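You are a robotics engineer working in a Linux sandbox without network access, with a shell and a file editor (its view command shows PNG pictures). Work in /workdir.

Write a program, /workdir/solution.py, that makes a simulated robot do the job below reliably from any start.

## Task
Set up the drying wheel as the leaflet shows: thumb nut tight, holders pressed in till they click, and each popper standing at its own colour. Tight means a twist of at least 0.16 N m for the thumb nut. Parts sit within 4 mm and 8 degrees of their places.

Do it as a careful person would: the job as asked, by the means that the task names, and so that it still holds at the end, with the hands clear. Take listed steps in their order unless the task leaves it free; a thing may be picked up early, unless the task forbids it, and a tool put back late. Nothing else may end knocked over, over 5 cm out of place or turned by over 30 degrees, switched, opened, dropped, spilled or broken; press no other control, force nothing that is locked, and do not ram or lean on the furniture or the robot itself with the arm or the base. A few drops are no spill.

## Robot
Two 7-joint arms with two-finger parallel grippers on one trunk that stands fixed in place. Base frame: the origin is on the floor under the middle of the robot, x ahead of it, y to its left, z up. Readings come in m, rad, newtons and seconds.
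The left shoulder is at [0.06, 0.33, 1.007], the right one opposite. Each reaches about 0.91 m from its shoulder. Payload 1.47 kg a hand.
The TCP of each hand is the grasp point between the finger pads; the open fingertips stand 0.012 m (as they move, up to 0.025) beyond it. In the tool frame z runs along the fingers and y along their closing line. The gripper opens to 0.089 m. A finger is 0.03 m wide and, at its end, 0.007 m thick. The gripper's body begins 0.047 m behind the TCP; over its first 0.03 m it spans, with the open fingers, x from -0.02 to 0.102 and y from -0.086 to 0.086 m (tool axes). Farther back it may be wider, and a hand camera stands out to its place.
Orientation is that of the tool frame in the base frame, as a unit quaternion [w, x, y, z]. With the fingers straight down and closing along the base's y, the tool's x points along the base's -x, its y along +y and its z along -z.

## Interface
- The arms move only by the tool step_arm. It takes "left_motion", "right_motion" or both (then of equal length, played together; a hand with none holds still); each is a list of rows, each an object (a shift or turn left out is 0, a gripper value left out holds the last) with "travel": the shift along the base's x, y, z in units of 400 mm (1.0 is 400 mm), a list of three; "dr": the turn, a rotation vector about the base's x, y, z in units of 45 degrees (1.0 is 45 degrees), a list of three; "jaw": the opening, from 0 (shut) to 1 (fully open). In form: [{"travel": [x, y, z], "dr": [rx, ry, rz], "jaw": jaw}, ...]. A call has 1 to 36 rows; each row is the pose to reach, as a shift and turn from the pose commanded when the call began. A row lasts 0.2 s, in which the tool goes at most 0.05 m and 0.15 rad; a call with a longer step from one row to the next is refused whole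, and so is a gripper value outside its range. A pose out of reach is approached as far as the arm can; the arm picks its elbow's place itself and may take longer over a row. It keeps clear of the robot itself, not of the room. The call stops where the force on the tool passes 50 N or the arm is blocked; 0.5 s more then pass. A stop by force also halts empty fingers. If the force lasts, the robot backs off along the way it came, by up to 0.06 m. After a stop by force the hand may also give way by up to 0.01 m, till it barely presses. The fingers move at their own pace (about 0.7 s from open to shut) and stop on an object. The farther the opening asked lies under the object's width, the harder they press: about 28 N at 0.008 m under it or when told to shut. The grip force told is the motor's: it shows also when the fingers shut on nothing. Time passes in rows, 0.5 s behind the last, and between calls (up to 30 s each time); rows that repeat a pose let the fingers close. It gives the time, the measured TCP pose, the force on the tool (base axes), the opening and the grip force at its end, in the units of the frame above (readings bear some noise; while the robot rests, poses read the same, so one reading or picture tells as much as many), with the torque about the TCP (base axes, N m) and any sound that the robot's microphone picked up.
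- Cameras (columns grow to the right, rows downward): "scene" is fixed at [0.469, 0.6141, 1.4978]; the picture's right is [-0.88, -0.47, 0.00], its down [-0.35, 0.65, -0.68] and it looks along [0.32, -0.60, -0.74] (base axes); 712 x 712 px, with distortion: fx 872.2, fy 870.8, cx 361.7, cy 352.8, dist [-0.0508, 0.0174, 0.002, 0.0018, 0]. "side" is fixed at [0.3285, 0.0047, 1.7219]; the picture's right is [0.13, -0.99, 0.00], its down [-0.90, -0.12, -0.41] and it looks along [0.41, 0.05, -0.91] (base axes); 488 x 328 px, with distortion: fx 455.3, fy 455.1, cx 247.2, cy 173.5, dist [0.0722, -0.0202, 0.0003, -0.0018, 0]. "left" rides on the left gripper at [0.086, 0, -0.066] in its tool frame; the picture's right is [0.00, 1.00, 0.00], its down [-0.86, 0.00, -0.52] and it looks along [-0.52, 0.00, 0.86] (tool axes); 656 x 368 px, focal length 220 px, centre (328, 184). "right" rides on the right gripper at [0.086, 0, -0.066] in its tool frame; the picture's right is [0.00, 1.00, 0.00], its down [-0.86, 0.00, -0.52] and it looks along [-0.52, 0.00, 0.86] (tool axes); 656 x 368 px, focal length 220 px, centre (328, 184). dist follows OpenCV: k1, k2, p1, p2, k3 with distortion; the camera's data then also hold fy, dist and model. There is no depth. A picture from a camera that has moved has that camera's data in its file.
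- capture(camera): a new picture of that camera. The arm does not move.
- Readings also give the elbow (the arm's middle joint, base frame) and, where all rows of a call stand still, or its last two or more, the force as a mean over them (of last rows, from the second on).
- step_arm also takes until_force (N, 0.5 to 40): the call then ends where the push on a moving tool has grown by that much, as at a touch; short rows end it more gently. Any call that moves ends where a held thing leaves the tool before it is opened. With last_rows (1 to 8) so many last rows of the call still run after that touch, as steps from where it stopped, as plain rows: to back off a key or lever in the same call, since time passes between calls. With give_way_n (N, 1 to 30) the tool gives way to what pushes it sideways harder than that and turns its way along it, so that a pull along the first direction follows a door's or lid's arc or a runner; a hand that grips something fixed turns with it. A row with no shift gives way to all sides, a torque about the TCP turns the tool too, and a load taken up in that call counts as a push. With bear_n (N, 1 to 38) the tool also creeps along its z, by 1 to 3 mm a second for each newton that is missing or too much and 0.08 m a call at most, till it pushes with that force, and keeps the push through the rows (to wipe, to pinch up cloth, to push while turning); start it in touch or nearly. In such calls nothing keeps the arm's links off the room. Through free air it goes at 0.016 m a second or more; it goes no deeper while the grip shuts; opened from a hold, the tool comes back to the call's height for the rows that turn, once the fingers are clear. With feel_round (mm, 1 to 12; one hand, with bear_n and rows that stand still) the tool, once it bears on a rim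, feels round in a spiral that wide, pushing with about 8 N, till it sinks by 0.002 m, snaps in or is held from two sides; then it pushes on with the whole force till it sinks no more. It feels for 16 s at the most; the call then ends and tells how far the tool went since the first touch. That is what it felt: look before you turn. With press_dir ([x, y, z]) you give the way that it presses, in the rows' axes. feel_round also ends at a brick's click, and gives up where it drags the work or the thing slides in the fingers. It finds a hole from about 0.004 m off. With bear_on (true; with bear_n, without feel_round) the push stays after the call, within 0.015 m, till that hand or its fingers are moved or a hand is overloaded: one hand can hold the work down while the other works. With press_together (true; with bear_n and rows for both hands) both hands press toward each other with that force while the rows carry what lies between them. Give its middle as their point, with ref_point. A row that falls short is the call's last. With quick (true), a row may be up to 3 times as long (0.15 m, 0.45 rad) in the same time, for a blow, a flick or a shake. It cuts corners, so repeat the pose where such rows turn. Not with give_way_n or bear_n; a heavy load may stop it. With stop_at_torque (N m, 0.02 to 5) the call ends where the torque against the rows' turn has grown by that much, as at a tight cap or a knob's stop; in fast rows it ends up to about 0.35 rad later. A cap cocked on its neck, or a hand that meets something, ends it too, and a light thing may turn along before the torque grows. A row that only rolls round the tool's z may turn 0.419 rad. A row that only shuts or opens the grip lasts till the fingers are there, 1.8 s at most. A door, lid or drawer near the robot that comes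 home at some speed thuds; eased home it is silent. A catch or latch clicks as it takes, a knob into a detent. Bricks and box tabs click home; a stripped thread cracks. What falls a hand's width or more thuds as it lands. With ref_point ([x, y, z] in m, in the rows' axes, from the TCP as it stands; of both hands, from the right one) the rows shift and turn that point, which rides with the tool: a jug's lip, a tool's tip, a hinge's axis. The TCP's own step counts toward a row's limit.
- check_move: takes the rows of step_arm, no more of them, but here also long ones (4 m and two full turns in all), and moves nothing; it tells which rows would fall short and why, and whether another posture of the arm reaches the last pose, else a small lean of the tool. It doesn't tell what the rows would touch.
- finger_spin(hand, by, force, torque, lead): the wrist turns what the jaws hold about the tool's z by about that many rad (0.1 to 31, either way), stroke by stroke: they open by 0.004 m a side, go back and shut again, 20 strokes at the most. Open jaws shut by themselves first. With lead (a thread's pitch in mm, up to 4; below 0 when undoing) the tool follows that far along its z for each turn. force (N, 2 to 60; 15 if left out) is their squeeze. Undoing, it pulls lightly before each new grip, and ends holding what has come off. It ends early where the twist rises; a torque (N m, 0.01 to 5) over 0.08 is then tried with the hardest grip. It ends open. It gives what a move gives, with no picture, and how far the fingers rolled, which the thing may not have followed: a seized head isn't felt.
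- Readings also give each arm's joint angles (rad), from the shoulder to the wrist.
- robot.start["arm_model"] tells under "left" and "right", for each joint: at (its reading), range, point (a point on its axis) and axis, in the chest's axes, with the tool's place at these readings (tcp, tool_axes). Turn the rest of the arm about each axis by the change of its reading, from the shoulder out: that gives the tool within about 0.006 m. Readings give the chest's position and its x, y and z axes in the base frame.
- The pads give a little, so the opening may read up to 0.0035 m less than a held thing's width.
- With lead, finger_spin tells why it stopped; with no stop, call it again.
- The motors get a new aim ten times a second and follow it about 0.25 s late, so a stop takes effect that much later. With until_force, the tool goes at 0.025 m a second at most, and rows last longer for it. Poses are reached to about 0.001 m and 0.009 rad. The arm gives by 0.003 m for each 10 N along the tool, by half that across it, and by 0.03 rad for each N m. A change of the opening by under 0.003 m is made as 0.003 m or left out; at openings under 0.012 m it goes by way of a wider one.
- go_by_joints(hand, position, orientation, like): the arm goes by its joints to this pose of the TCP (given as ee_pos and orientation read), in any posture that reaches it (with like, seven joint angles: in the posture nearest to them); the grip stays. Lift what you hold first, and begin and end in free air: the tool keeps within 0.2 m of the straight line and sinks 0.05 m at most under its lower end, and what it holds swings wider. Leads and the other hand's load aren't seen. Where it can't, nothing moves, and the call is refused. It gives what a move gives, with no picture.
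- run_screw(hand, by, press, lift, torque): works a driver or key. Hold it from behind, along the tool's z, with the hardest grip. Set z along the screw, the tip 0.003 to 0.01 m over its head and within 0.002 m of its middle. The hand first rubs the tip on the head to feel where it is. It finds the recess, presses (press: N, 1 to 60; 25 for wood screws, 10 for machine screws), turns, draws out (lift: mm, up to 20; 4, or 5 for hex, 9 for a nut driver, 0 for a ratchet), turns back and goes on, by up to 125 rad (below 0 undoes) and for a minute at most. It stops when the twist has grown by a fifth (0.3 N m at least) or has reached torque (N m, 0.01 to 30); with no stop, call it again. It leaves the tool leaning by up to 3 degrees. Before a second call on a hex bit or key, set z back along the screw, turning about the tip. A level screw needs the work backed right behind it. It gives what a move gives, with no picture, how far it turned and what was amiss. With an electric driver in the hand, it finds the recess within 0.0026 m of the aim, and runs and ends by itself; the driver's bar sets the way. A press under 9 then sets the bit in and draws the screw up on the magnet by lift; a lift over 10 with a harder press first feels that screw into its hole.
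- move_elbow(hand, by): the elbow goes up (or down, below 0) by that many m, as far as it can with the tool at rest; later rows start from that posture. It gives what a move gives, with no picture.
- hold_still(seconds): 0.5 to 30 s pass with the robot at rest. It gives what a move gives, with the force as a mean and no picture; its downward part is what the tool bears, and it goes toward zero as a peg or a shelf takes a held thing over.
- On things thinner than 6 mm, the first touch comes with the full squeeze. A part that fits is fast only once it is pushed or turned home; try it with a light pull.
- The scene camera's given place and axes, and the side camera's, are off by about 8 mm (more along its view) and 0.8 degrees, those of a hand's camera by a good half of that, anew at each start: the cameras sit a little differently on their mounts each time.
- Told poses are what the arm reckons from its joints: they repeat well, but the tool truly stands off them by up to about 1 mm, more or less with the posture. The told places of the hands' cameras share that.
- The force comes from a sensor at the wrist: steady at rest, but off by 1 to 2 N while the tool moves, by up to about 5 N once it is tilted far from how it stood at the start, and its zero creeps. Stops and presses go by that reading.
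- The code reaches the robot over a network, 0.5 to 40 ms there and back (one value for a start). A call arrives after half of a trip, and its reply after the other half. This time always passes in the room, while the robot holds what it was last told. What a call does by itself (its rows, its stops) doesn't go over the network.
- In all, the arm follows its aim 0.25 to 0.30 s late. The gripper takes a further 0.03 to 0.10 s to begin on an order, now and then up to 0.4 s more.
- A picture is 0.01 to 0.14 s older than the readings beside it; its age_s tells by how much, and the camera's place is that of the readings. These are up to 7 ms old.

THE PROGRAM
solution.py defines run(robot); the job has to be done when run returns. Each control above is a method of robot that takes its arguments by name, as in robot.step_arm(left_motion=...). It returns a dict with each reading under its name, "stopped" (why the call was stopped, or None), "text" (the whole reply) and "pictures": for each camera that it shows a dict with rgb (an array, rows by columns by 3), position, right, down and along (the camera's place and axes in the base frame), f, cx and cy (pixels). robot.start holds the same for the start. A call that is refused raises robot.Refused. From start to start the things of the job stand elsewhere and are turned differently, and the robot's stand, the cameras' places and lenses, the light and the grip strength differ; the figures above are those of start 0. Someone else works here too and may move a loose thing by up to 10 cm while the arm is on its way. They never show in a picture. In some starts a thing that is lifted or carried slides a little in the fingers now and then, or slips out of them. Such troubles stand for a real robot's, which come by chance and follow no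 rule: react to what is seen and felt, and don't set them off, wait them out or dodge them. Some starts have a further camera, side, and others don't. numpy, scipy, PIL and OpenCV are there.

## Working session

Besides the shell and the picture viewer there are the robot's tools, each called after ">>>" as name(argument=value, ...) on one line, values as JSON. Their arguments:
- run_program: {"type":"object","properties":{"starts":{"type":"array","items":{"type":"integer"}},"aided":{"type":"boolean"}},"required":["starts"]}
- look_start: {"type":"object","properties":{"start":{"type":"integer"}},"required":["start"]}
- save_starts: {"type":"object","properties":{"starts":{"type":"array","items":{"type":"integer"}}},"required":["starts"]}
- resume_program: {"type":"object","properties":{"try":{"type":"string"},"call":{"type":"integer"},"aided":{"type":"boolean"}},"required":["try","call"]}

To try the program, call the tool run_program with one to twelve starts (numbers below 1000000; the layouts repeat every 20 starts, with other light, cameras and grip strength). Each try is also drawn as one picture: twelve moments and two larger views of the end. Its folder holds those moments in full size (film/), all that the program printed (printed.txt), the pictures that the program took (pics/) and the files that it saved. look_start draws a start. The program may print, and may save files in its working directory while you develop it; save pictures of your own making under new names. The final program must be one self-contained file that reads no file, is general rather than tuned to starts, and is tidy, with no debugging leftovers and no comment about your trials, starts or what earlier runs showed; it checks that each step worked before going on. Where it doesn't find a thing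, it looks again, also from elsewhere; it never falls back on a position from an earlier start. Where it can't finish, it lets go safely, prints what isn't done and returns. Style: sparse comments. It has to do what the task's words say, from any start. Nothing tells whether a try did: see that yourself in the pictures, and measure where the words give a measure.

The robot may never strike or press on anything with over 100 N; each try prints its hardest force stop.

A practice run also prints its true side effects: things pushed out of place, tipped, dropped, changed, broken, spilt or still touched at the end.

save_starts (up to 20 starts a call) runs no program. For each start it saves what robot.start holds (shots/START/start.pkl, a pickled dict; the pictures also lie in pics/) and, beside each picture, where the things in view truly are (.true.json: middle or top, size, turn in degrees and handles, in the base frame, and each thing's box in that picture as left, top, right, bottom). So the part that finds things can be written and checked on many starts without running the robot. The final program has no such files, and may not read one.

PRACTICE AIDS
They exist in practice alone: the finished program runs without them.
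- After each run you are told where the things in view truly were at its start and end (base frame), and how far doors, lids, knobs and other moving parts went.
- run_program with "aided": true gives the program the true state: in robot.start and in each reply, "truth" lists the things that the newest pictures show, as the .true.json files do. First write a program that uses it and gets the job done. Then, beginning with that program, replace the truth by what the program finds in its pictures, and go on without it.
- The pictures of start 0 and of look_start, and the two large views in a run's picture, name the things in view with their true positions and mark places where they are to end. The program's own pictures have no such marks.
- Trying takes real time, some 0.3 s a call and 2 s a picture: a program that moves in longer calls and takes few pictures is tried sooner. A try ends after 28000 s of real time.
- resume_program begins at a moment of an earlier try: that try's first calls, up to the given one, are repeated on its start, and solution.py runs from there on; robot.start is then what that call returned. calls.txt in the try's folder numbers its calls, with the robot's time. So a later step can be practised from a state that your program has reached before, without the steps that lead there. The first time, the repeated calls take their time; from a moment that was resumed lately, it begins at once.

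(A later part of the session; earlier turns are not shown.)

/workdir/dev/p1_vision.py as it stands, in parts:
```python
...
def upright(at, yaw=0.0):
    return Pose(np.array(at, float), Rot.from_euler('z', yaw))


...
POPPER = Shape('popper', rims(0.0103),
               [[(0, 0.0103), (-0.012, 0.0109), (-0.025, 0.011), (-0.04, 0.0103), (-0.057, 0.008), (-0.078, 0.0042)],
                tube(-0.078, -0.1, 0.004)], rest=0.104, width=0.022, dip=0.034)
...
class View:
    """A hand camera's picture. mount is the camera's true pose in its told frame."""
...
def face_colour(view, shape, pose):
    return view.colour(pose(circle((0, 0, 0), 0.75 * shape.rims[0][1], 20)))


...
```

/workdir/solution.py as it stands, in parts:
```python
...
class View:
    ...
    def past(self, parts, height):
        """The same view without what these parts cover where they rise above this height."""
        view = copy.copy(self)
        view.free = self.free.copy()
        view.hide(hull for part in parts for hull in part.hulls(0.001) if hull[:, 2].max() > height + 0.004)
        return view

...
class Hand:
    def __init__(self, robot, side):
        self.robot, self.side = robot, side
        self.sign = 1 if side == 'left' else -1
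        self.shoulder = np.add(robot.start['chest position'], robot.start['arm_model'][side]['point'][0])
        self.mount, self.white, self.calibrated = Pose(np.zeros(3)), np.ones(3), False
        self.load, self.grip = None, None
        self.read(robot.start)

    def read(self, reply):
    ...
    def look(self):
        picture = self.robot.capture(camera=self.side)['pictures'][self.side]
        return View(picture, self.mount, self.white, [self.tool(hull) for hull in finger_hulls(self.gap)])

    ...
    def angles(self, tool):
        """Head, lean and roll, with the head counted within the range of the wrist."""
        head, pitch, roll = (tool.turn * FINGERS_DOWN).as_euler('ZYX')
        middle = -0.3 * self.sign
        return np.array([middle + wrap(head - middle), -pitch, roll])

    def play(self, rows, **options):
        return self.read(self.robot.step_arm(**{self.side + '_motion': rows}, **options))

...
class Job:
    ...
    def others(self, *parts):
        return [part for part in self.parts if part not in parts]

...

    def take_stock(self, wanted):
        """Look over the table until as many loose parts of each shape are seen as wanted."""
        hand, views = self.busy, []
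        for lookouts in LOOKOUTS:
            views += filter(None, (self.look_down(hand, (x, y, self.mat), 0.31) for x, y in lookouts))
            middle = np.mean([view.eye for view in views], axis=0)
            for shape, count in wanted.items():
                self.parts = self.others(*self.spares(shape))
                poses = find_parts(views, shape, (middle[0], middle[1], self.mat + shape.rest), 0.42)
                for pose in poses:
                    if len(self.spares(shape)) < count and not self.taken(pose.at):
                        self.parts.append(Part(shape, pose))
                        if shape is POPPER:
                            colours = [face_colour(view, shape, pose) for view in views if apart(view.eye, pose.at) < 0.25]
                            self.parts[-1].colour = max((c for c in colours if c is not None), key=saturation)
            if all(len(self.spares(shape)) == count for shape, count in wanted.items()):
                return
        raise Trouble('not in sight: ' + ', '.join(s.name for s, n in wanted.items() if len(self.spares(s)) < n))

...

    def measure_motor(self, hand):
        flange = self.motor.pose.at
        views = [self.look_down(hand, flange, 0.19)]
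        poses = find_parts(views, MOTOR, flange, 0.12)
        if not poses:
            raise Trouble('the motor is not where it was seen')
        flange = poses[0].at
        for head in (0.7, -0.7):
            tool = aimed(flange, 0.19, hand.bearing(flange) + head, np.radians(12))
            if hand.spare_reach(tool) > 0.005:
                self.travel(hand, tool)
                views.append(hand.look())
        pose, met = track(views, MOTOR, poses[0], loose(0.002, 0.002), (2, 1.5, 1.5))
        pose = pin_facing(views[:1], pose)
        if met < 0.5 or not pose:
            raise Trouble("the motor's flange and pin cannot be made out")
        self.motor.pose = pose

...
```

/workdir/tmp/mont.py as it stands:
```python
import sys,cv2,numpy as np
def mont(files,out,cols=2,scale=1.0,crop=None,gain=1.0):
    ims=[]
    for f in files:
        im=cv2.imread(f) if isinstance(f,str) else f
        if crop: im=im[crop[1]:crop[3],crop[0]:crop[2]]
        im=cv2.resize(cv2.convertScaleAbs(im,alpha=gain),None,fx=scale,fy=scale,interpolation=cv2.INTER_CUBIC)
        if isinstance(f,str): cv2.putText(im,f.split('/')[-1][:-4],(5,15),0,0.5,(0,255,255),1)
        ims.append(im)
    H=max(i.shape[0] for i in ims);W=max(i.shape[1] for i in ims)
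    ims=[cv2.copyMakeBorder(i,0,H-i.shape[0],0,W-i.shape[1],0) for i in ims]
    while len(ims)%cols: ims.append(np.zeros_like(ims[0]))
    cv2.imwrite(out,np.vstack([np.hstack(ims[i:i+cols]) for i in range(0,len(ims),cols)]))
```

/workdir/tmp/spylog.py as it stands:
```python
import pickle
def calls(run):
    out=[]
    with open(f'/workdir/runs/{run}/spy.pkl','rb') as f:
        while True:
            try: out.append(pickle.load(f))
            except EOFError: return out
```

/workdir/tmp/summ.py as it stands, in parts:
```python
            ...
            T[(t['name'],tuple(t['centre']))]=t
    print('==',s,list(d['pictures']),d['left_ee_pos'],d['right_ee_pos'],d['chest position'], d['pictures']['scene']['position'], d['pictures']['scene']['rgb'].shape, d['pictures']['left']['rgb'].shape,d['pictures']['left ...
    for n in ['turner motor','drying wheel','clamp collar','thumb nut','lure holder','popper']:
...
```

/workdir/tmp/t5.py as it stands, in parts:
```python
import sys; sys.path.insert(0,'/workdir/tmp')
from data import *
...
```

```bash
cd /workdir; cut -c1-220 runs/017_start4/printed.txt | grep -v "follow popper\|follow holder True\|^PLAN" | head -130
```

```text
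=== survey call 0
CAL right [0.5, 0.4, -8.7] [-0.3, 0.4, -0.2] wheel [756.5, -155.2, 757.4] 0.1 white [1.0808 1.0301 0.8891]
STOCK mat 749.4 [('wheel', [757, -155, 757]), ('motor', [676, 25, 811]), ('clamp ', [596, -110, 758]), ('thumb ', [597, -185, 765]), ('holder', [586, 215, 783]), ('holder', [655, 214, 783]), ('holder', [656, 270, 783]), 
SAVED a call 34
=== mount_wheel call 34
  #37 follow wheel True met 1.00 [756.4, -155.2, 757.4] d [-0.1, 0.2, 0.6] yaw 120.1 tilt 0.0
  #41 follow wheel True met 1.00 [756.4, -155.0, 757.7] d [0.0, 0.2, 0.3] yaw 120.1 tilt 0.0
  #47 load wheel met 1.00 d(tool) [0.1, 0.1, -0.2] rot [0.0, -0.2, -0.0] gap 0.0419
  #50 r 75.0 {'until_force': 6, 'give_way_n': 2} [0.6736, 0.0231, 0.8497] F [-0.1, -0.3, 0.1] M [0.01, 0.02, 0.01] gap 0.0416 TOUCH 34 
  lower -> 1.5
  #53 follow wheel True met 1.00 [676.9, 25.1, 819.3] d [-0.2, -0.2, -0.4] yaw 178.9 tilt 0.2
=== mount_collar call 53
CAL left [-2.5, -0.9, -0.1] [0.1, -0.5, 0.2] wheel [676.6, 25.3, 818.2] 179.0 white [1.0524 1.0245 0.9231]
  #70 follow clamp collar True met 0.84 [596.4, -110.3, 757.4] d [-0.0, -0.0, -0.1] yaw 0.0 tilt 0.0
  #74 follow clamp collar True met 0.85 [596.5, -110.1, 757.1] d [0.0, 0.2, -0.3] yaw 0.0 tilt 0.0
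  #80 load clamp collar met 0.56 d(tool) [-0.4, -0.3, -0.8] rot [0.2, 0.4, -0.0] gap 0.0239
  #80 follow wheel True met 1.00 [676.5, 25.3, 818.5] d [-0.1, 0.1, 0.3] yaw 179.0 tilt 0.2
  #83 l 122.4 {'until_force': 4, 'give_way_n': 2} [0.676, 0.0251, 0.8634] F [-0.1, 0.2, 0.9] M [-0.04, 0.01, 0.0] gap 0.0239 TOUCH 17 
  lower -> 1.4
  #86 follow clamp collar True met 0.72 [677.7, 24.6, 843.9] d [0.9, -0.4, -0.0] yaw -26.0 tilt 0.2
SAVED b call 86
=== tighten_nut call 86
  #90 follow thumb nut True met 0.65 [596.5, -185.6, 765.1] d [-0.2, -0.5, -0.1] yaw 0.0 tilt 0.0
  #94 follow thumb nut True met 0.63 [596.4, -185.6, 765.1] d [-0.1, 0.0, 0.0] yaw 0.0 tilt 0.0
  #100 load thumb nut met 0.48 d(tool) [-1.4, -0.5, 0.6] rot [0.1, 0.9, -0.0] gap 0.032
  #100 follow wheel True met 1.00 [676.2, 25.1, 818.3] d [-0.2, -0.2, -0.2] yaw 179.1 tilt 0.1
  #102 l 143.1 {'until_force': 4} [0.6736, 0.0258, 0.8819] F [0.1, -0.3, 0.1] M [0.0, 0.02, 0.0] gap 0.032 TOUCH 6 
  lower -> -1.1
  #105 follow thumb nut False met 0.49 [676.0, 25.1, 866.2] d [0.0, 0.0, 0.0] yaw -26.6 tilt 0.2
  #110 l 214.3 {'hand': 'left', 'by': 31, 'force': 15, 'torque': 0.25, 'lead': 1.25} [0.6757, 0.0246, 0.8757] F [0.1, -0.1, 0.2] M [0.0, 0.02, 0.01] gap 0.0481  ['fingers rolled: 18.326', 'strokes: 7']
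  #111 l 275.7 {'hand': 'left', 'by': 31, 'force': 15, 'torque': 0.25, 'lead': 1.25} [0.6755, 0.0249, 0.8729] F [-0.3, 0.2, -0.1] M [-0.04, -0.04, 0.01] gap 0.0481  ['fingers rolled: 16.057', 'strokes: 6']
  #112 l 300.3 {'hand': 'left', 'by': 31, 'force': 15, 'torque': 0.25, 'lead': 1.25} [0.6755, 0.0247, 0.8724] F [0.0, 0.3, 0.3] M [-0.06, 0.01, 0.0] gap 0.0475 the twist at the wrist rose to the torque asked for ['finger
  #114 follow thumb nut True met 0.53 [676.0, 24.9, 864.5] d [0.0, -0.3, -1.7] yaw -26.6 tilt 0.2
SAVED c call 115
=== seat_holder 3 call 115
  #128 load holder met 0.74 d(tool) [-0.4, -0.1, 0.7] rot [-0.1, 0.8, 0.0] gap 0.0173
  #128 follow wheel True met 1.00 [676.5, 24.8, 818.3] d [0.2, -0.3, -0.0] yaw 178.9 tilt 0.1
  #131 l 324.6 {'until_force': 3} [0.7303, 0.0554, 0.8571] F [0.0, 0.3, 0.8] M [-0.06, 0.01, 0.01] gap 0.0173 TOUCH 8 
  lower -> 5.8
  #139 l 333.8 {} [0.7299, 0.0554, 0.8494] F [0.6, 0.7, 19.0] M [-0.04, 0.0, -0.01] gap 0.0167  ['heard: snap']
  #143 follow wheel True met 1.00 [675.8, 24.6, 818.4] d [-0.6, -0.3, 0.2] yaw 178.5 tilt 0.1
   CLICK True [-0.9937 -0.0506 -2.9909]
=== seat_holder 2 call 143
  #157 load holder met 0.67 d(tool) [-1.2, -0.2, 1.3] rot [0.0, 1.2, -0.0] gap 0.018
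  #157 follow wheel True met 1.00 [675.6, 24.7, 818.6] d [-0.2, 0.2, 0.1] yaw 178.5 tilt 0.1
  #160 l 358.9 {'until_force': 3} [0.7278, -0.0075, 0.8581] F [-0.1, 0.0, 0.8] M [-0.01, 0.02, 0.01] gap 0.018 TOUCH 8 
  lower -> 5.1
  #169 l 369.3 {} [0.7276, -0.0072, 0.8482] F [0.8, -0.1, 20.2] M [-0.03, -0.1, 0.01] gap 0.018  ['heard: snap']
  #173 follow wheel True met 1.00 [675.5, 24.4, 818.4] d [-0.2, -0.3, -0.2] yaw 179.0 tilt 0.1
   CLICK True [ 0.0768  0.1632 -0.6388]
=== seat_holder 4 call 173
  #187 load holder met 0.80 d(tool) [-0.6, -0.1, 0.9] rot [-0.2, 0.9, -0.0] gap 0.018
  #187 follow wheel True met 1.00 [676.0, 24.7, 818.8] d [0.5, 0.3, 0.4] yaw 179.0 tilt 0.1
  #190 l 394.9 {'until_force': 3} [0.6783, 0.0888, 0.8543] F [-0.2, 0.1, 0.6] M [-0.05, -0.05, 0.02] gap 0.018 TOUCH 8 
  lower -> 5.2
  #196 l 401.8 {} [0.6789, 0.0886, 0.8471] F [-1.1, 0.9, 15.6] M [-0.05, 0.01, -0.01] gap 0.018  ['heard: snap']
  #200 follow wheel True met 1.00 [675.5, 25.0, 818.6] d [-0.4, 0.3, -0.2] yaw 177.8 tilt 0.2
   CLICK True [-0.4253  0.5308 -1.0103]
=== seat_holder 1 call 200
  #214 load holder met 0.75 d(tool) [-0.9, -0.2, 0.6] rot [-0.1, 2.6, 0.0] gap 0.018
  #214 follow wheel True met 1.00 [675.3, 25.4, 818.5] d [-0.3, 0.4, -0.1] yaw 177.8 tilt 0.2
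  #217 l 426.4 {'until_force': 3} [0.6719, -0.0396, 0.8577] F [0.3, -0.6, 1.3] M [-0.07, 0.01, 0.01] gap 0.018 TOUCH 8 
  lower -> 6.0
  #223 l 433.3 {} [0.6717, -0.039, 0.8494] F [-0.4, -1.6, 13.7] M [-0.13, -0.06, 0.0] gap 0.018  ['heard: snap']
  #227 follow wheel True met 1.00 [675.0, 25.2, 818.5] d [-0.3, -0.2, -0.1] yaw 177.8 tilt 0.2
   CLICK True [ 0.0529  0.1102 -1.4431]
=== seat_holder 5 call 227
  #241 load holder met 0.79 d(tool) [-0.7, -0.3, 0.1] rot [-0.1, 1.1, 0.0] gap 0.018
  #241 follow wheel True met 1.00 [675.3, 25.3, 818.9] d [0.3, 0.1, 0.4] yaw 177.8 tilt 0.0
  #244 l 458.9 {'until_force': 3} [0.6214, 0.0592, 0.8551] F [0.3, 0.4, 0.9] M [-0.09, 0.05, 0.01] gap 0.018 TOUCH 8 
  lower -> 6.5
  #250 l 465.8 {} [0.6214, 0.0591, 0.8468] F [-0.3, 0.5, 16.2] M [-0.08, 0.01, 0.01] gap 0.018  ['heard: snap']
  #254 follow wheel True met 1.00 [675.2, 25.0, 818.7] d [-0.1, -0.3, -0.2] yaw 177.5 tilt 0.1
   CLICK True [-0.0183 -0.1901 -0.7747]
=== seat_holder 0 call 254
  #268 load holder met 0.74 d(tool) [0.0, -0.1, 0.6] rot [-0.1, -0.4, 0.0] gap 0.018
  #268 follow wheel True met 1.00 [675.0, 25.2, 818.7] d [-0.2, 0.2, 0.0] yaw 177.5 tilt 0.1
  #271 l 490.5 {'until_force': 3} [0.6175, -0.0054, 0.8553] F [-0.6, 0.7, 1.3] M [-0.11, -0.02, 0.02] gap 0.018 TOUCH 8 
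  lower -> 6.1
  #279 l 499.7 {} [0.6174, -0.0059, 0.8455] F [0.0, -1.0, 21.2] M [-0.08, -0.05, -0.02] gap 0.018  ['heard: snap']
  #283 follow wheel True met 1.00 [675.3, 25.1, 818.9] d [0.3, -0.1, 0.2] yaw 177.5 tilt 0.1
   CLICK True [-1.0532  0.1335 -1.4945]
SAVED d call 283
=== stand_popper 3 call 283
  #297 load popper met 0.79 d(tool) [-1.1, -0.0, 0.6] rot [0.0, 0.8, -0.0] gap 0.022
  #297 follow wheel True met 0.99 [675.5, 24.5, 818.8] d [0.2, -0.6, -0.1] yaw 177.6 tilt 0.0
  #300 l 527.0 {'until_force': 2.5} [0.7333, 0.0548, 0.9193] F [-0.3, 0.2, 1.1] M [-0.1, -0.03, 0.0] gap 0.022 TOUCH 19 
  lower -> -1.4
=== stand_popper 2 call 303
  #317 load popper met 0.81 d(tool) [-1.4, -0.4, 1.8] rot [-0.4, 0.2, 0.0] gap 0.0216
  #317 follow wheel True met 1.00 [675.5, 24.9, 818.3] d [0.0, 0.4, -0.5] yaw 177.7 tilt 0.1
  #320 l 553.5 {'until_force': 2.5} [0.7261, -0.0106, 0.9337] F [-0.4, 0.8, 0.0] M [-0.06, 0.11, -0.02] gap 0.0216 TOUCH 12 
  lower -> 10.2
=== stand_popper 4 call 323
  #336 load popper met 0.78 d(tool) [-1.7, 0.2, 1.3] rot [0.4, 0.3, 0.0] gap 0.022
  #336 follow wheel True met 0.98 [676.3, 24.5, 818.6] d [0.8, -0.4, 0.3] yaw 177.6 tilt 0.1
  #338 load popper met 0.88 d(tool) [-0.5, -0.2, 0.1] rot [0.2, 0.1, -0.0] gap 0.022
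  #338 follow wheel True met 0.98 [676.2, 24.8, 818.6] d [-0.1, 0.3, -0.0] yaw 177.6 tilt 0.1
  #341 l 577.4 {'until_force': 2.5} [0.6764, 0.0912, 0.9332] F [0.0, 0.3, 0.1] M [-0.08, 0.06, -0.01] gap 0.022 TOUCH 12 
  lower -> 10.2
=== stand_popper 1 call 344
  #357 load popper met 0.77 d(tool) [-1.2, -0.3, 0.6] rot [0.0, 0.3, -0.0] gap 0.0216
  #357 follow wheel True met 0.96 [675.6, 25.3, 818.6] d [-0.6, 0.5, -0.1] yaw 177.4 tilt 0.1
  #360 l 604.5 {'until_force': 2.5} [0.6684, -0.0383, 0.9198] F [0.1, 0.5, 1.5] M [-0.06, -0.01, -0.01] gap 0.0216 TOUCH 21 
  lower -> -2.3
=== stand_popper 5 call 363
  #377 load popper met 0.65 d(tool) [-0.9, -0.4, 1.4] rot [-0.0, 1.1, -0.0] gap 0.022
  #377 follow wheel True met 0.99 [676.2, 25.0, 819.0] d [0.5, -0.3, 0.5] yaw 177.4 tilt 0.2
  #380 l 629.8 {'until_force': 2.5} [0.6169, 0.0616, 0.9345] F [1.0, 0.0, 1.0] M [-0.12, -0.06, -0.02] gap 0.022 TOUCH 11 
  lower -> 11.5
=== stand_popper 0 call 383
  #396 load popper met 0.71 d(tool) [-1.5, -0.6, 0.8] rot [-0.2, 0.6, 0.0] gap 0.022
  #396 follow wheel True met 0.98 [675.8, 25.5, 819.1] d [-0.3, 0.5, 0.0] yaw 178.0 tilt 0.2
  #399 l 654.2 {'until_force': 2.5} [0.6172, -0.0044, 0.9313] F [0.1, 0.7, 0.1] M [-0.12, 0.02, 0.0] gap 0.022 TOUCH 12 
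  lower -> 10.3
SAVED e call 402
```

View /workdir/runs/017_start4/film.png

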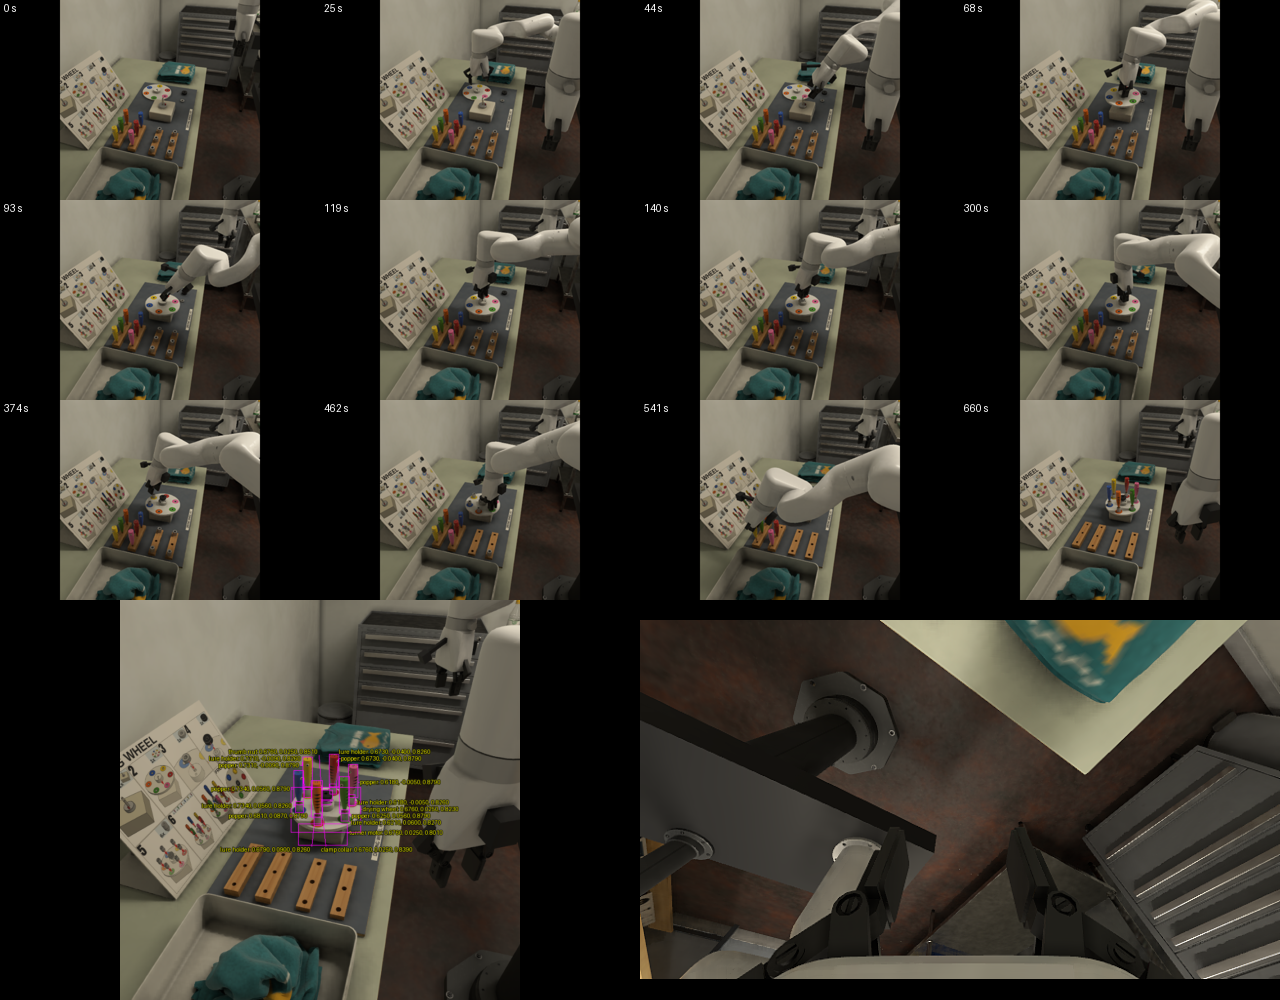

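```bash
cd /workdir; cat > tmp/replay.py <<'EOF'
import sys,os,io,contextlib,pickle; sys.path[:0]=['/workdir/tmp']
from spylog import calls
class Stop(BaseException): pass
class Replay:
    class Refused(Exception): pass
    def __init__(s,run,upto): s.c=calls(run); s.start=s.c[0][2]; s.i=0; s.upto=upto
    def __getattr__(s,name):
        def f(**kw):
            if s.i>=s.upto or s.i+1>=len(s.c): raise Stop()
            s.i+=1; n,k,o=s.c[s.i]; assert n==name,(s.i,n,name); return o
        return f
def replay(run,upto):
    """runs that try's own program up to a call; gives its globals, the job and the frames' locals"""
    G={'__name__':'x'}; exec(compile(open(f'/workdir/runs/{run}/solution.py').read(),'sol','exec'),G)
    os.makedirs('/tmp/rp',exist_ok=True); cwd=os.getcwd(); os.chdir('/tmp/rp')
    r=Replay(run,upto); L={}
    try:
        with contextlib.redirect_stdout(io.StringIO()): G['run'](r)
    except Stop as e:
        tb=e.__traceback__
        while tb: L[tb.tb_frame.f_code.co_name]=tb.tb_frame.f_locals; tb=tb.tb_next
    os.chdir(cwd)
    return G,L['run']['job'],L,r
EOF
cat > tmp/t6.py <<'EOF'
from replay import *
import numpy as np, cv2
G,job,L,r=replay('017_start1',263)
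hand=L['take']['hand']; part=L['take']['part']
r.upto+=1
v=hand.look(); print(v.eye, hand.tool.at, hand.shoulder)
for p in job.others(part):
    w=v.past([p],part.pose.at[2]); print(p.shape.name,p.pose.at,w.free.mean())
w=v.past(job.others(part),part.pose.at[2])
im=np.clip(v.rgb*1.3,0,255).astype(np.uint8)[...,::-1].copy(); im2=im.copy(); im2[w.free==0,0]=160
cv2.imwrite('/workdir/tmp/a.png',np.vstack([im,im2]))
c=calls('017_start3')
for i in range(62,75):
    n,k,o=c[i]
    if n=='step_arm': print(i,o['left_ee_pos'],o['left_joint angles'], o['left_elbow'], np.degrees(job.hands[1].angles(G['Pose'](np.zeros(3),G['Rot'].from_quat(np.roll(o['left_orientation'],-1))))))
print(c[0][2]['arm_model']['left']['range'], c[0][2]['chest position'])
EOF
cd tmp; time python3 t6.py; grep -h "CLICK\|snap" ../runs/017_start1/printed.txt | cut -c1-140
```

```text
[0.6793 0.1844 0.8974] [0.6502 0.2218 0.795 ] [0.0602 0.3301 1.0071]
wheel [0.6744 0.0261 0.8176] 0.7950565018557795
motor [0.6758 0.026  0.8113] 0.7559815747613998
clamp collar [0.6763 0.0252 0.8434] 0.8543337420466596
thumb nut [0.674  0.0258 0.856 ] 0.8543337420466596
holder [0.6191 0.06   0.8398] 0.8530910326086957
holder [ 0.6728 -0.0389  0.8395] 0.8543337420466596
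holder [ 0.7299 -0.008   0.8393] 0.8543337420466596
holder [0.7316 0.057  0.8393] 0.8543337420466596
holder [0.6762 0.091  0.8396] 0.8542550371155886
popper [0.7416 0.1608 0.8537] 0.8383110750265111
popper [0.8114 0.1609 0.8532] 0.8543337420466596
popper [0.7406 0.2714 0.8542] 0.821012559650053
popper [0.7411 0.2161 0.8534] 0.7876002452279958
popper [0.8115 0.216  0.8533] 0.8362150384411453
popper [0.6747 0.19   0.8537] 0.8191029294803818
62 [0.4199, 0.3601, 1.027] [1.258, -0.878, -0.941, 2.208, -0.672, 1.555, -2.59] [0.037, 0.5391, 1.218] [-180.       -0.1146    0.    ]
63 [0.42, 0.36, 1.027] [1.258, -0.878, -0.941, 2.208, -0.67, 1.555, -2.59] [0.037, 0.5391, 1.218] [-180.       -0.1146    0.    ]
64 [0.6412, 0.0425, 0.9598] [2.916, -0.386, -2.409, 1.894, -0.529, 0.449, 0.358] [0.2099, 0.3279, 1.2639] [-26.4095  31.2559  -0.0609]
66 [0.669, 0.0163, 0.912] [3.058, -1.29, -1.564, 1.101, -1.553, 1.71, 1.602] [0.3449, 0.3011, 1.0889] [34.1949 13.1491 -0.2022]
68 [0.6447, 0.0381, 0.9029] [2.51, -1.382, -1.501, 1.833, -1.759, 1.197, 0.82] [0.323, 0.4571, 1.0659] [-26.2895  31.2077   0.0214]
70 [0.6754, 0.0225, 0.9096] [2.95, -1.326, -1.524, 1.136, -1.433, 1.597, 0.494] [0.348, 0.3329, 1.0799] [-26.6475   7.6754  -0.0677]
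72 [0.6804, 0.032, 0.9094] [2.93, -1.393, -1.449, 1.037, -1.333, 1.607, -0.737] [0.3521, 0.339, 1.065] [-91.6487  12.1767   0.1759]
74 [0.6781, 0.0266, 0.9098] [3.067, -1.302, -1.609, 0.857, -1.223, 1.656, -1.087] [0.3461, 0.299, 1.083] [-108.6054    7.6415    0.0187]
[[-3.05433, 3.05433], [-2.02458, 2.05949], [-3.05433, 3.05433], [-0.05236, 3.15905], [-3.05433, 3.05433], [-1.65806, 3.10669], [-3.05433, 3.05433]] [0.0001, -0.0002, 1.0069]
  #137 l 336.0 {} [0.7305, 0.0571, 0.8496] F [-1.7, 0.5, 11.1] M [-0.02, 0.02, 0.0] gap 0.0168  ['heard: snap']
   CLICK True [-0.7847  0.1235 -1.037 ]
  #167 l 370.0 {} [0.7269, -0.0064, 0.8483] F [1.2, -0.8, 19.2] M [-0.14, -0.29, 0.01] gap 0.0178  ['heard: snap']
   CLICK True [-0.2924  0.1969 -1.011 ]
  #194 l 403.6 {} [0.6782, 0.089, 0.8464] F [0.6, 0.0, 15.2] M [-0.02, -0.09, 0.05] gap 0.0178  ['heard: snap']
   CLICK True [-0.2952  0.2367 -0.6805]
  #224 l 442.6 {} [0.6726, -0.0383, 0.8494] F [0.1, -1.2, 16.5] M [-0.06, -0.2, 0.0] gap 0.0168  ['heard: snap']
   CLICK True [-0.2837  0.5627 -1.2949]
  #252 l 476.4 {} [0.6211, 0.0597, 0.8479] F [-1.7, 0.2, 20.9] M [-0.07, -0.06, 0.0] gap 0.0178  ['heard: snap']
   CLICK True [-0.667   0.3352 -0.4949]
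real	0m10.202s
user	0m10.158s
sys	0m0.344s
```

View /workdir/tmp/a.png

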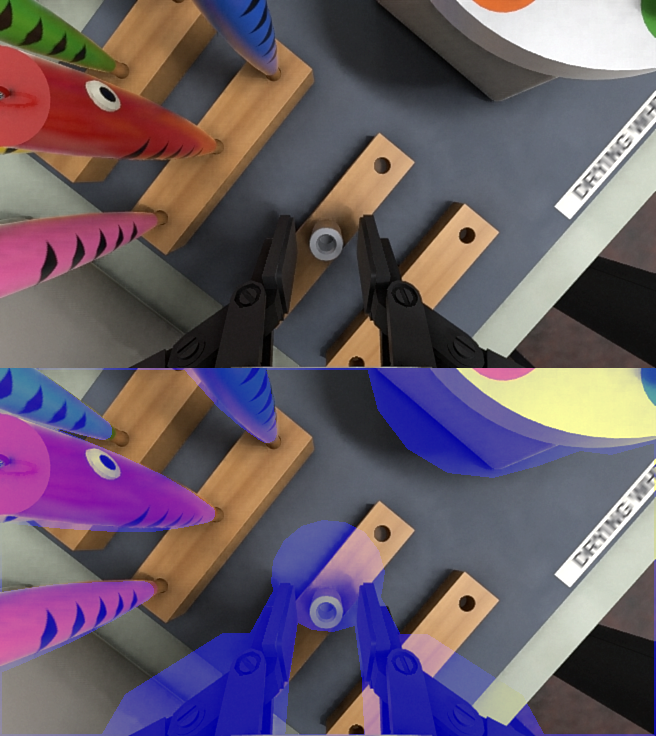

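```bash
cd /workdir; grep STOCK runs/017_start1/printed.txt; grep -n "PLAN" runs/017_start1/printed.txt | head -12; python3 -c "
import pickle
s=pickle.load(open('shots/0/start.pkl','rb')); print(s['arm_model']['left']); print(s.keys())"
```

```text
STOCK mat 749.5 [('wheel', [756, -154, 758]), ('motor', [675, 25, 811]), ('clamp ', [595, -109, 758]), ('thumb ', [595, -184, 766]), ('holder', [656, 161, 784]), ('holder', [586, 271, 784]), ('holder', [656, 216, 784]), ('holder', [586, 161, 784]), ('holder', [586, 216, 783]), ('holder', [656, 271, 783]), ('popper', [742, 161, 854]), ('popper', [811, 161, 853]), ('popper', [741, 271, 854]), ('popper', [741, 216, 853]), ('popper', [812, 216, 853]), ('popper', [675, 190, 854])]
6:PLAN wheel [755.7, -154.0, 758.0] -> [675.8, 26.0, 819.3] cost 1.66 right [12.0, -35.8, 23.3]
14:PLAN clamp collar [595.0, -108.9, 757.6] -> [675.6, 26.1, 844.9] cost 0.96 left [4.0, 0.6, -26.3]
25:PLAN thumb nut [594.6, -183.8, 765.6] -> [675.3, 24.9, 867.4] cost 2.35 left [12.0, -43.9, -26.4]
39:PLAN holder [585.8, 216.4, 783.4] -> [732.1, 56.9, 839.9] cost 0.81 left [8.0, 17.8, -12.1]
51:PLAN holder [585.7, 161.4, 783.6] -> [730.9, -7.6, 839.1] cost 1.00 left [16.0, 2.2, -26.7]
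63:PLAN holder [656.4, 270.9, 782.8] -> [675.6, 90.6, 839.8] cost 0.24 left [0.0, -115.7, -51.3]
75:PLAN holder [586.4, 271.1, 783.9] -> [673.4, -39.3, 839.7] cost 1.35 left [8.0, 113.6, -51.1]
87:PLAN holder [655.7, 160.8, 783.7] -> [618.7, 59.8, 839.8] cost 1.85 left [0.0, -115.9, -25.8]
99:PLAN holder [656.0, 215.6, 783.8] -> [617.4, -4.9, 839.8] cost 2.29 left [28.0, -50.9, -41.0]
102:PLAN holder [655.7, 214.4, 783.7] -> [617.4, -4.9, 839.8] cost 2.38 left [28.0, -51.0, -41.0]
105:PLAN holder [655.9, 214.5, 783.7] -> [617.4, -4.9, 839.8] cost 2.39 left [28.0, -51.0, -41.0]
108:PLAN holder [656.0, 214.9, 783.6] -> [617.4, -4.9, 839.8] cost 2.37 left [28.0, -50.9, -41.0]
{'at': [0.64891, -0.41399, -0.28449, 2.2033, -0.11624, 1.33867, -2.7276], 'range': [[-3.05433, 3.05433], [-2.02458, 2.05949], [-3.05433, 3.05433], [-0.05236, 3.15905], [-3.05433, 3.05433], [-1.65806, 3.10669], [-3.05433, 3.05433]], 'point': [[0.06, 0.33, 0.0], [0.06, 0.33, 0.0], [-0.0339, 0.4012, 0.2682], [0.0118, 0.3851, 0.2885], [0.3367, 0.2521, 0.2847], [0.3367, 0.2521, 0.2847], [0.4063, 0.2215, 0.1877]], 'axis': [[0.0, 0.0, -1.0], [0.6043, 0.7968, 0.0], [0.3205, -0.2431, -0.9155], [0.3753, 0.92, -0.1129], [-0.891, 0.3916, 0.2299], [0.4024, 0.9155, 0.0], [-0.0002, 0.0001, 1.0]], 'slides': [False, False, False, False, False, False, False], 'tcp': [0.4063, 0.2215, 0.0379], 'tool_axes': [[-1.0, 0.0, -0.0002], [0.0, 1.0, -0.0001], [0.0002, -0.0001, -1.0]]}
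dict_keys(['stopped', 'text', 't', 'left_ee_pos', 'left_orientation', 'left_contact_force', 'left_moment', 'left_finger_gap', 'left_finger_force', 'left_joint angles', 'left_elbow', 'right_ee_pos', 'right_orientation', 'right_contact_force', 'right_moment', 'right_finger_gap', 'right_finger_force', 'right_joint angles', 'right_elbow', 'chest position', 'chest axes', 'pictures', 'arm_model'])
```

```bash
cd /workdir; cat > tmp/t7.py <<'EOF'
from replay import *
import numpy as np, cv2, pickle
out={}
for run in ['017_start1','017_start2','017_start3','017_start4']:
    c=calls(run)
    caps=[i for i,x in enumerate(c) if x[0]=='capture']
    for up in caps[8:]:
        G,job,L,r=replay(run,up+0)
        if 'measure_motor' in L: break
        if 'take_stock' in L: last=L['take_stock']; lastjob=job
    print(run, up, len(last['views']))
EOF
cat > tmp/t7.py <<'EOF'
from replay import *
import numpy as np, cv2, pickle
import replay as R
for run in ['017_start1','017_start2','017_start3','017_start4']:
    G={'__name__':'x'}; exec(compile(open(f'/workdir/runs/{run}/solution.py').read(),'sol','exec'),G)
    got={}
    fp=G['find_parts']
    def spy(views,shape,centre,half):
        if shape.name=='popper': got['views']=list(views); got['c']=centre
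        return fp(views,shape,centre,half)
    G['find_parts']=spy
    def stop(*a): raise Stop()
    G['Job'].measure_motor=stop
    os.chdir('/tmp/rp')
    try:
        with contextlib.redirect_stdout(io.StringIO()): G['run'](Replay(run,999))
    except Stop: pass
    V=[dict(vars(v),told=None) for v in got['views']]
    pickle.dump((V,got['c']),open(f'/workdir/tmp/stock_{run}.pkl','wb'))
    print(run,len(V))
    for p in fp(got['views'],G['POPPER'],got['c'],0.42):
        print(np.round(p.at*1000),[round(G['agreement'](v,G['POPPER'],p),2) for v in got['views']])
EOF
cd tmp; python3 t7.py
```

```text
017_start1 4
[742. 161. 854.] [0.86, 0.89, 0.41, 0.74]
[811. 161. 853.] [0.0, 0.83, 0.46, 0.65]
[741. 271. 854.] [0.42, 0.56, 0.9, 0.45]
[741. 216. 853.] [0.8, 0.66, 0.65, 0.71]
[812. 216. 853.] [0.0, 0.83, 0.52, 0.5]
[675. 190. 854.] [0.31, 0.57, 0.55, 0.35]
017_start2 8
[741. 161. 853.] [0.75, 0.71, 0.88, 0.8, 0.8, 0.75, 0.92, 0.67]
[810. 271. 853.] [0.0, 0.42, 0.85, 0.0, 0.54, 0.76, 0.84, 0.0]
[740. 271. 853.] [0.64, 0.45, 0.83, 0.71, 0.74, 0.7, 0.86, 0.0]
[811. 161. 853.] [0.0, 0.64, 0.75, 0.46, 0.69, 0.88, 0.78, 0.74]
[810. 216. 853.] [0.0, 0.7, 0.78, 0.65, 0.56, 0.8, 0.67, 0.0]
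[741. 215. 854.] [0.68, 0.58, 0.74, 0.59, 0.63, 0.72, 0.69, 0.0]
017_start3 8
[740. 161. 854.] [0.61, 0.39, 0.83, 0.76, 0.61, 0.68, 0.88, 0.3]
[741. 216. 854.] [0.65, 0.51, 0.9, 0.57, 0.61, 0.61, 0.68, 0.0]
[810. 271. 853.] [0.0, 0.36, 0.77, 0.0, 0.55, 0.48, 0.76, 0.0]
[740. 271. 853.] [0.41, 0.49, 0.73, 0.69, 0.8, 0.52, 0.8, 0.0]
[810. 216. 853.] [0.0, 0.5, 0.78, 0.7, 0.73, 0.44, 0.67, 0.0]
[811. 161. 853.] [0.0, 0.54, 0.73, 0.74, 0.78, 0.49, 0.69, 0.5]
017_start4 4
[741. 160. 853.] [0.61, 0.83, 0.85, 0.88]
[741. 215. 852.] [0.59, 0.46, 0.76, 0.85]
[810. 215. 854.] [0.0, 0.79, 0.46, 0.77]
[741. 270. 853.] [0.67, 0.37, 0.85, 0.7]
[811. 160. 853.] [0.0, 0.76, 0.73, 0.7]
[812. 270. 853.] [0.0, 0.54, 0.83, 0.0]
```

```bash
cd /workdir/tmp; cat > t8.py <<'EOF'
from spylog import calls
import numpy as np,sys
np.set_printoptions(precision=2,suppress=True,linewidth=170)
for run in sys.argv[1:]:
    c=calls(run)
    for h in ('right','left'):
        J=np.array([o[h+'_joint angles'] for n,k,o in c if h+'_joint angles' in o and o[h+'_ee_pos'][0]>0.55])
        if len(J): print(run,h,'start',np.array(c[0][2][h+'_joint angles']),'min',J.min(0),'max',J.max(0))
EOF
python3 t8.py 017_start1 017_start2 017_start3 017_start4 009_start0
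cat > t9.py <<'EOF'
from data import *
def views(run):
    V,c=pickle.load(open(f'/workdir/tmp/stock_{run}.pkl','rb')); out=[]
    for d in V:
        v=View.__new__(View); v.__dict__.update(d); out.append(v)
    return out,c
if __name__=='__main__':
  for run in ['017_start1','017_start4','017_start3']:
    V,c=views(run)
    for p in [(0.675,0.19,0.854),(0.811,0.27,0.853),(0.741,0.16,0.853),(0.811,0.16,0.853),(0.741,0.27,0.853)]:
        cs=[face_colour(v,POPPER,upright(p)) for v in V]
        print(p,[None if x is None else x.round().astype(int).tolist() for x in cs])
    print([v.eye for v in V])
EOF
python3 t9.py
```

```text
017_start1 right start [ 0.95 -0.33 -0.28  1.95 -0.09  1.51 -2.45] min [ 0.01 -0.16 -0.4   0.4  -0.35  0.15 -1.85] max [1.04 1.18 0.32 2.35 0.15 1.57 1.13]
017_start1 left start [ 1.16 -0.65 -0.68  2.23 -0.39  1.45 -2.5 ] min [-0.31  0.16 -1.17  0.78 -0.43  0.29 -2.8 ] max [1.43 1.18 0.53 2.17 1.06 1.46 2.13]
017_start2 right start [ 0.81 -0.3  -0.16  1.94 -0.05  1.5  -2.48] min [-0.03 -0.16 -0.28  0.53 -0.37  0.17 -1.82] max [0.83 1.12 0.41 2.35 0.04 1.52 1.19]
017_start3 right start [ 0.79 -0.26 -0.12  2.05 -0.03  1.35 -2.46] min [-0.01 -0.16 -0.27  0.57 -0.35  0.16 -1.82] max [0.84 1.1  0.39 2.36 0.04 1.5  1.19]
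017_start3 left start [ 1.44 -0.7  -0.83  2.17 -0.5   1.5  -2.36] min [ 2.51 -1.39 -2.41  0.86 -1.76  0.45 -1.09] max [ 3.07 -0.39 -1.45  1.89 -0.53  1.71  1.6 ]
017_start4 right start [ 0.81 -0.26 -0.14  1.97 -0.04  1.44 -2.46] min [-0.02 -0.16 -0.31  0.58 -0.38  0.15 -1.81] max [0.82 1.1  0.4  2.36 0.07 1.49 1.17]
017_start4 left start [ 1.11 -0.63 -0.43  2.11 -0.25  1.62 -2.4 ] min [-0.08  0.08 -1.11  0.82 -0.43  0.37 -2.8 ] max [1.38 1.16 0.53 2.19 0.98 1.45 1.42]
009_start0 right start [ 0.95 -0.19 -0.44  2.06 -0.08  1.25 -2.6 ] min [ 0.05 -0.16 -0.47  0.53 -0.35  0.17 -1.86] max [1.03 1.11 0.25 2.35 0.22 1.51 1.11]
009_start0 left start [ 0.65 -0.41 -0.28  2.2  -0.12  1.34 -2.73] min [ 0.18  0.34 -0.69  0.84 -0.44  0.25 -2.81] max [1.27 1.05 0.54 1.96 0.37 1.39 1.02]
(0.675, 0.19, 0.854) [None, [73, 73, 68], [115, 88, 63], [50, 51, 56]]
(0.811, 0.27, 0.853) [None, None, [138, 120, 44], None]
(0.741, 0.16, 0.853) [None, [47, 78, 157], [33, 53, 100], [51, 77, 149]]
(0.811, 0.16, 0.853) [None, [182, 89, 36], [178, 93, 52], None]
(0.741, 0.27, 0.853) [None, None, [154, 73, 110], [182, 89, 135]]
[array([ 0.6 , -0.15,  1.06]), array([ 0.72, -0.09,  1.06]), array([0.72, 0.21, 1.06]), array([0.6 , 0.15, 1.06])]
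(0.675, 0.19, 0.854) [None, [68, 70, 64], [99, 76, 53], [47, 49, 54]]
(0.811, 0.27, 0.853) [None, None, [118, 102, 31], None]
(0.741, 0.16, 0.853) [None, [40, 68, 143], [27, 44, 86], [49, 73, 144]]
(0.811, 0.16, 0.853) [None, [158, 78, 28], [146, 77, 40], None]
(0.741, 0.27, 0.853) [None, None, [127, 58, 90], [167, 81, 125]]
[array([ 0.6 , -0.15,  1.07]), array([ 0.72, -0.1 ,  1.07]), array([0.72, 0.2 , 1.07]), array([0.6 , 0.15, 1.07])]
(0.675, 0.19, 0.854) [None, [82, 81, 75], [95, 72, 49], [49, 49, 50], [58, 60, 67], [86, 74, 66], [45, 47, 52], None]
(0.811, 0.27, 0.853) [None, None, [118, 102, 31], None, None, [150, 131, 24], [159, 140, 42], None]
(0.741, 0.16, 0.853) [None, [49, 80, 162], [28, 45, 87], [50, 72, 137], [38, 69, 145], [30, 55, 117], [49, 72, 134], None]
(0.811, 0.16, 0.853) [None, [183, 91, 35], [147, 77, 42], None, None, [135, 64, 18], [165, 87, 48], None]
(0.741, 0.27, 0.853) [None, None, [129, 59, 91], None, [164, 78, 122], [154, 77, 115], [152, 73, 111], None]
[array([ 0.6 , -0.15,  1.06]), array([ 0.72, -0.1 ,  1.06]), array([0.72, 0.2 , 1.06]), array([0.6 , 0.15, 1.06]), array([0.66, 0.02, 1.06]), array([0.76, 0.08, 1.06]), array([0.66, 0.22, 1.06]), array([ 0.66, -0.24,  1.06])]
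```

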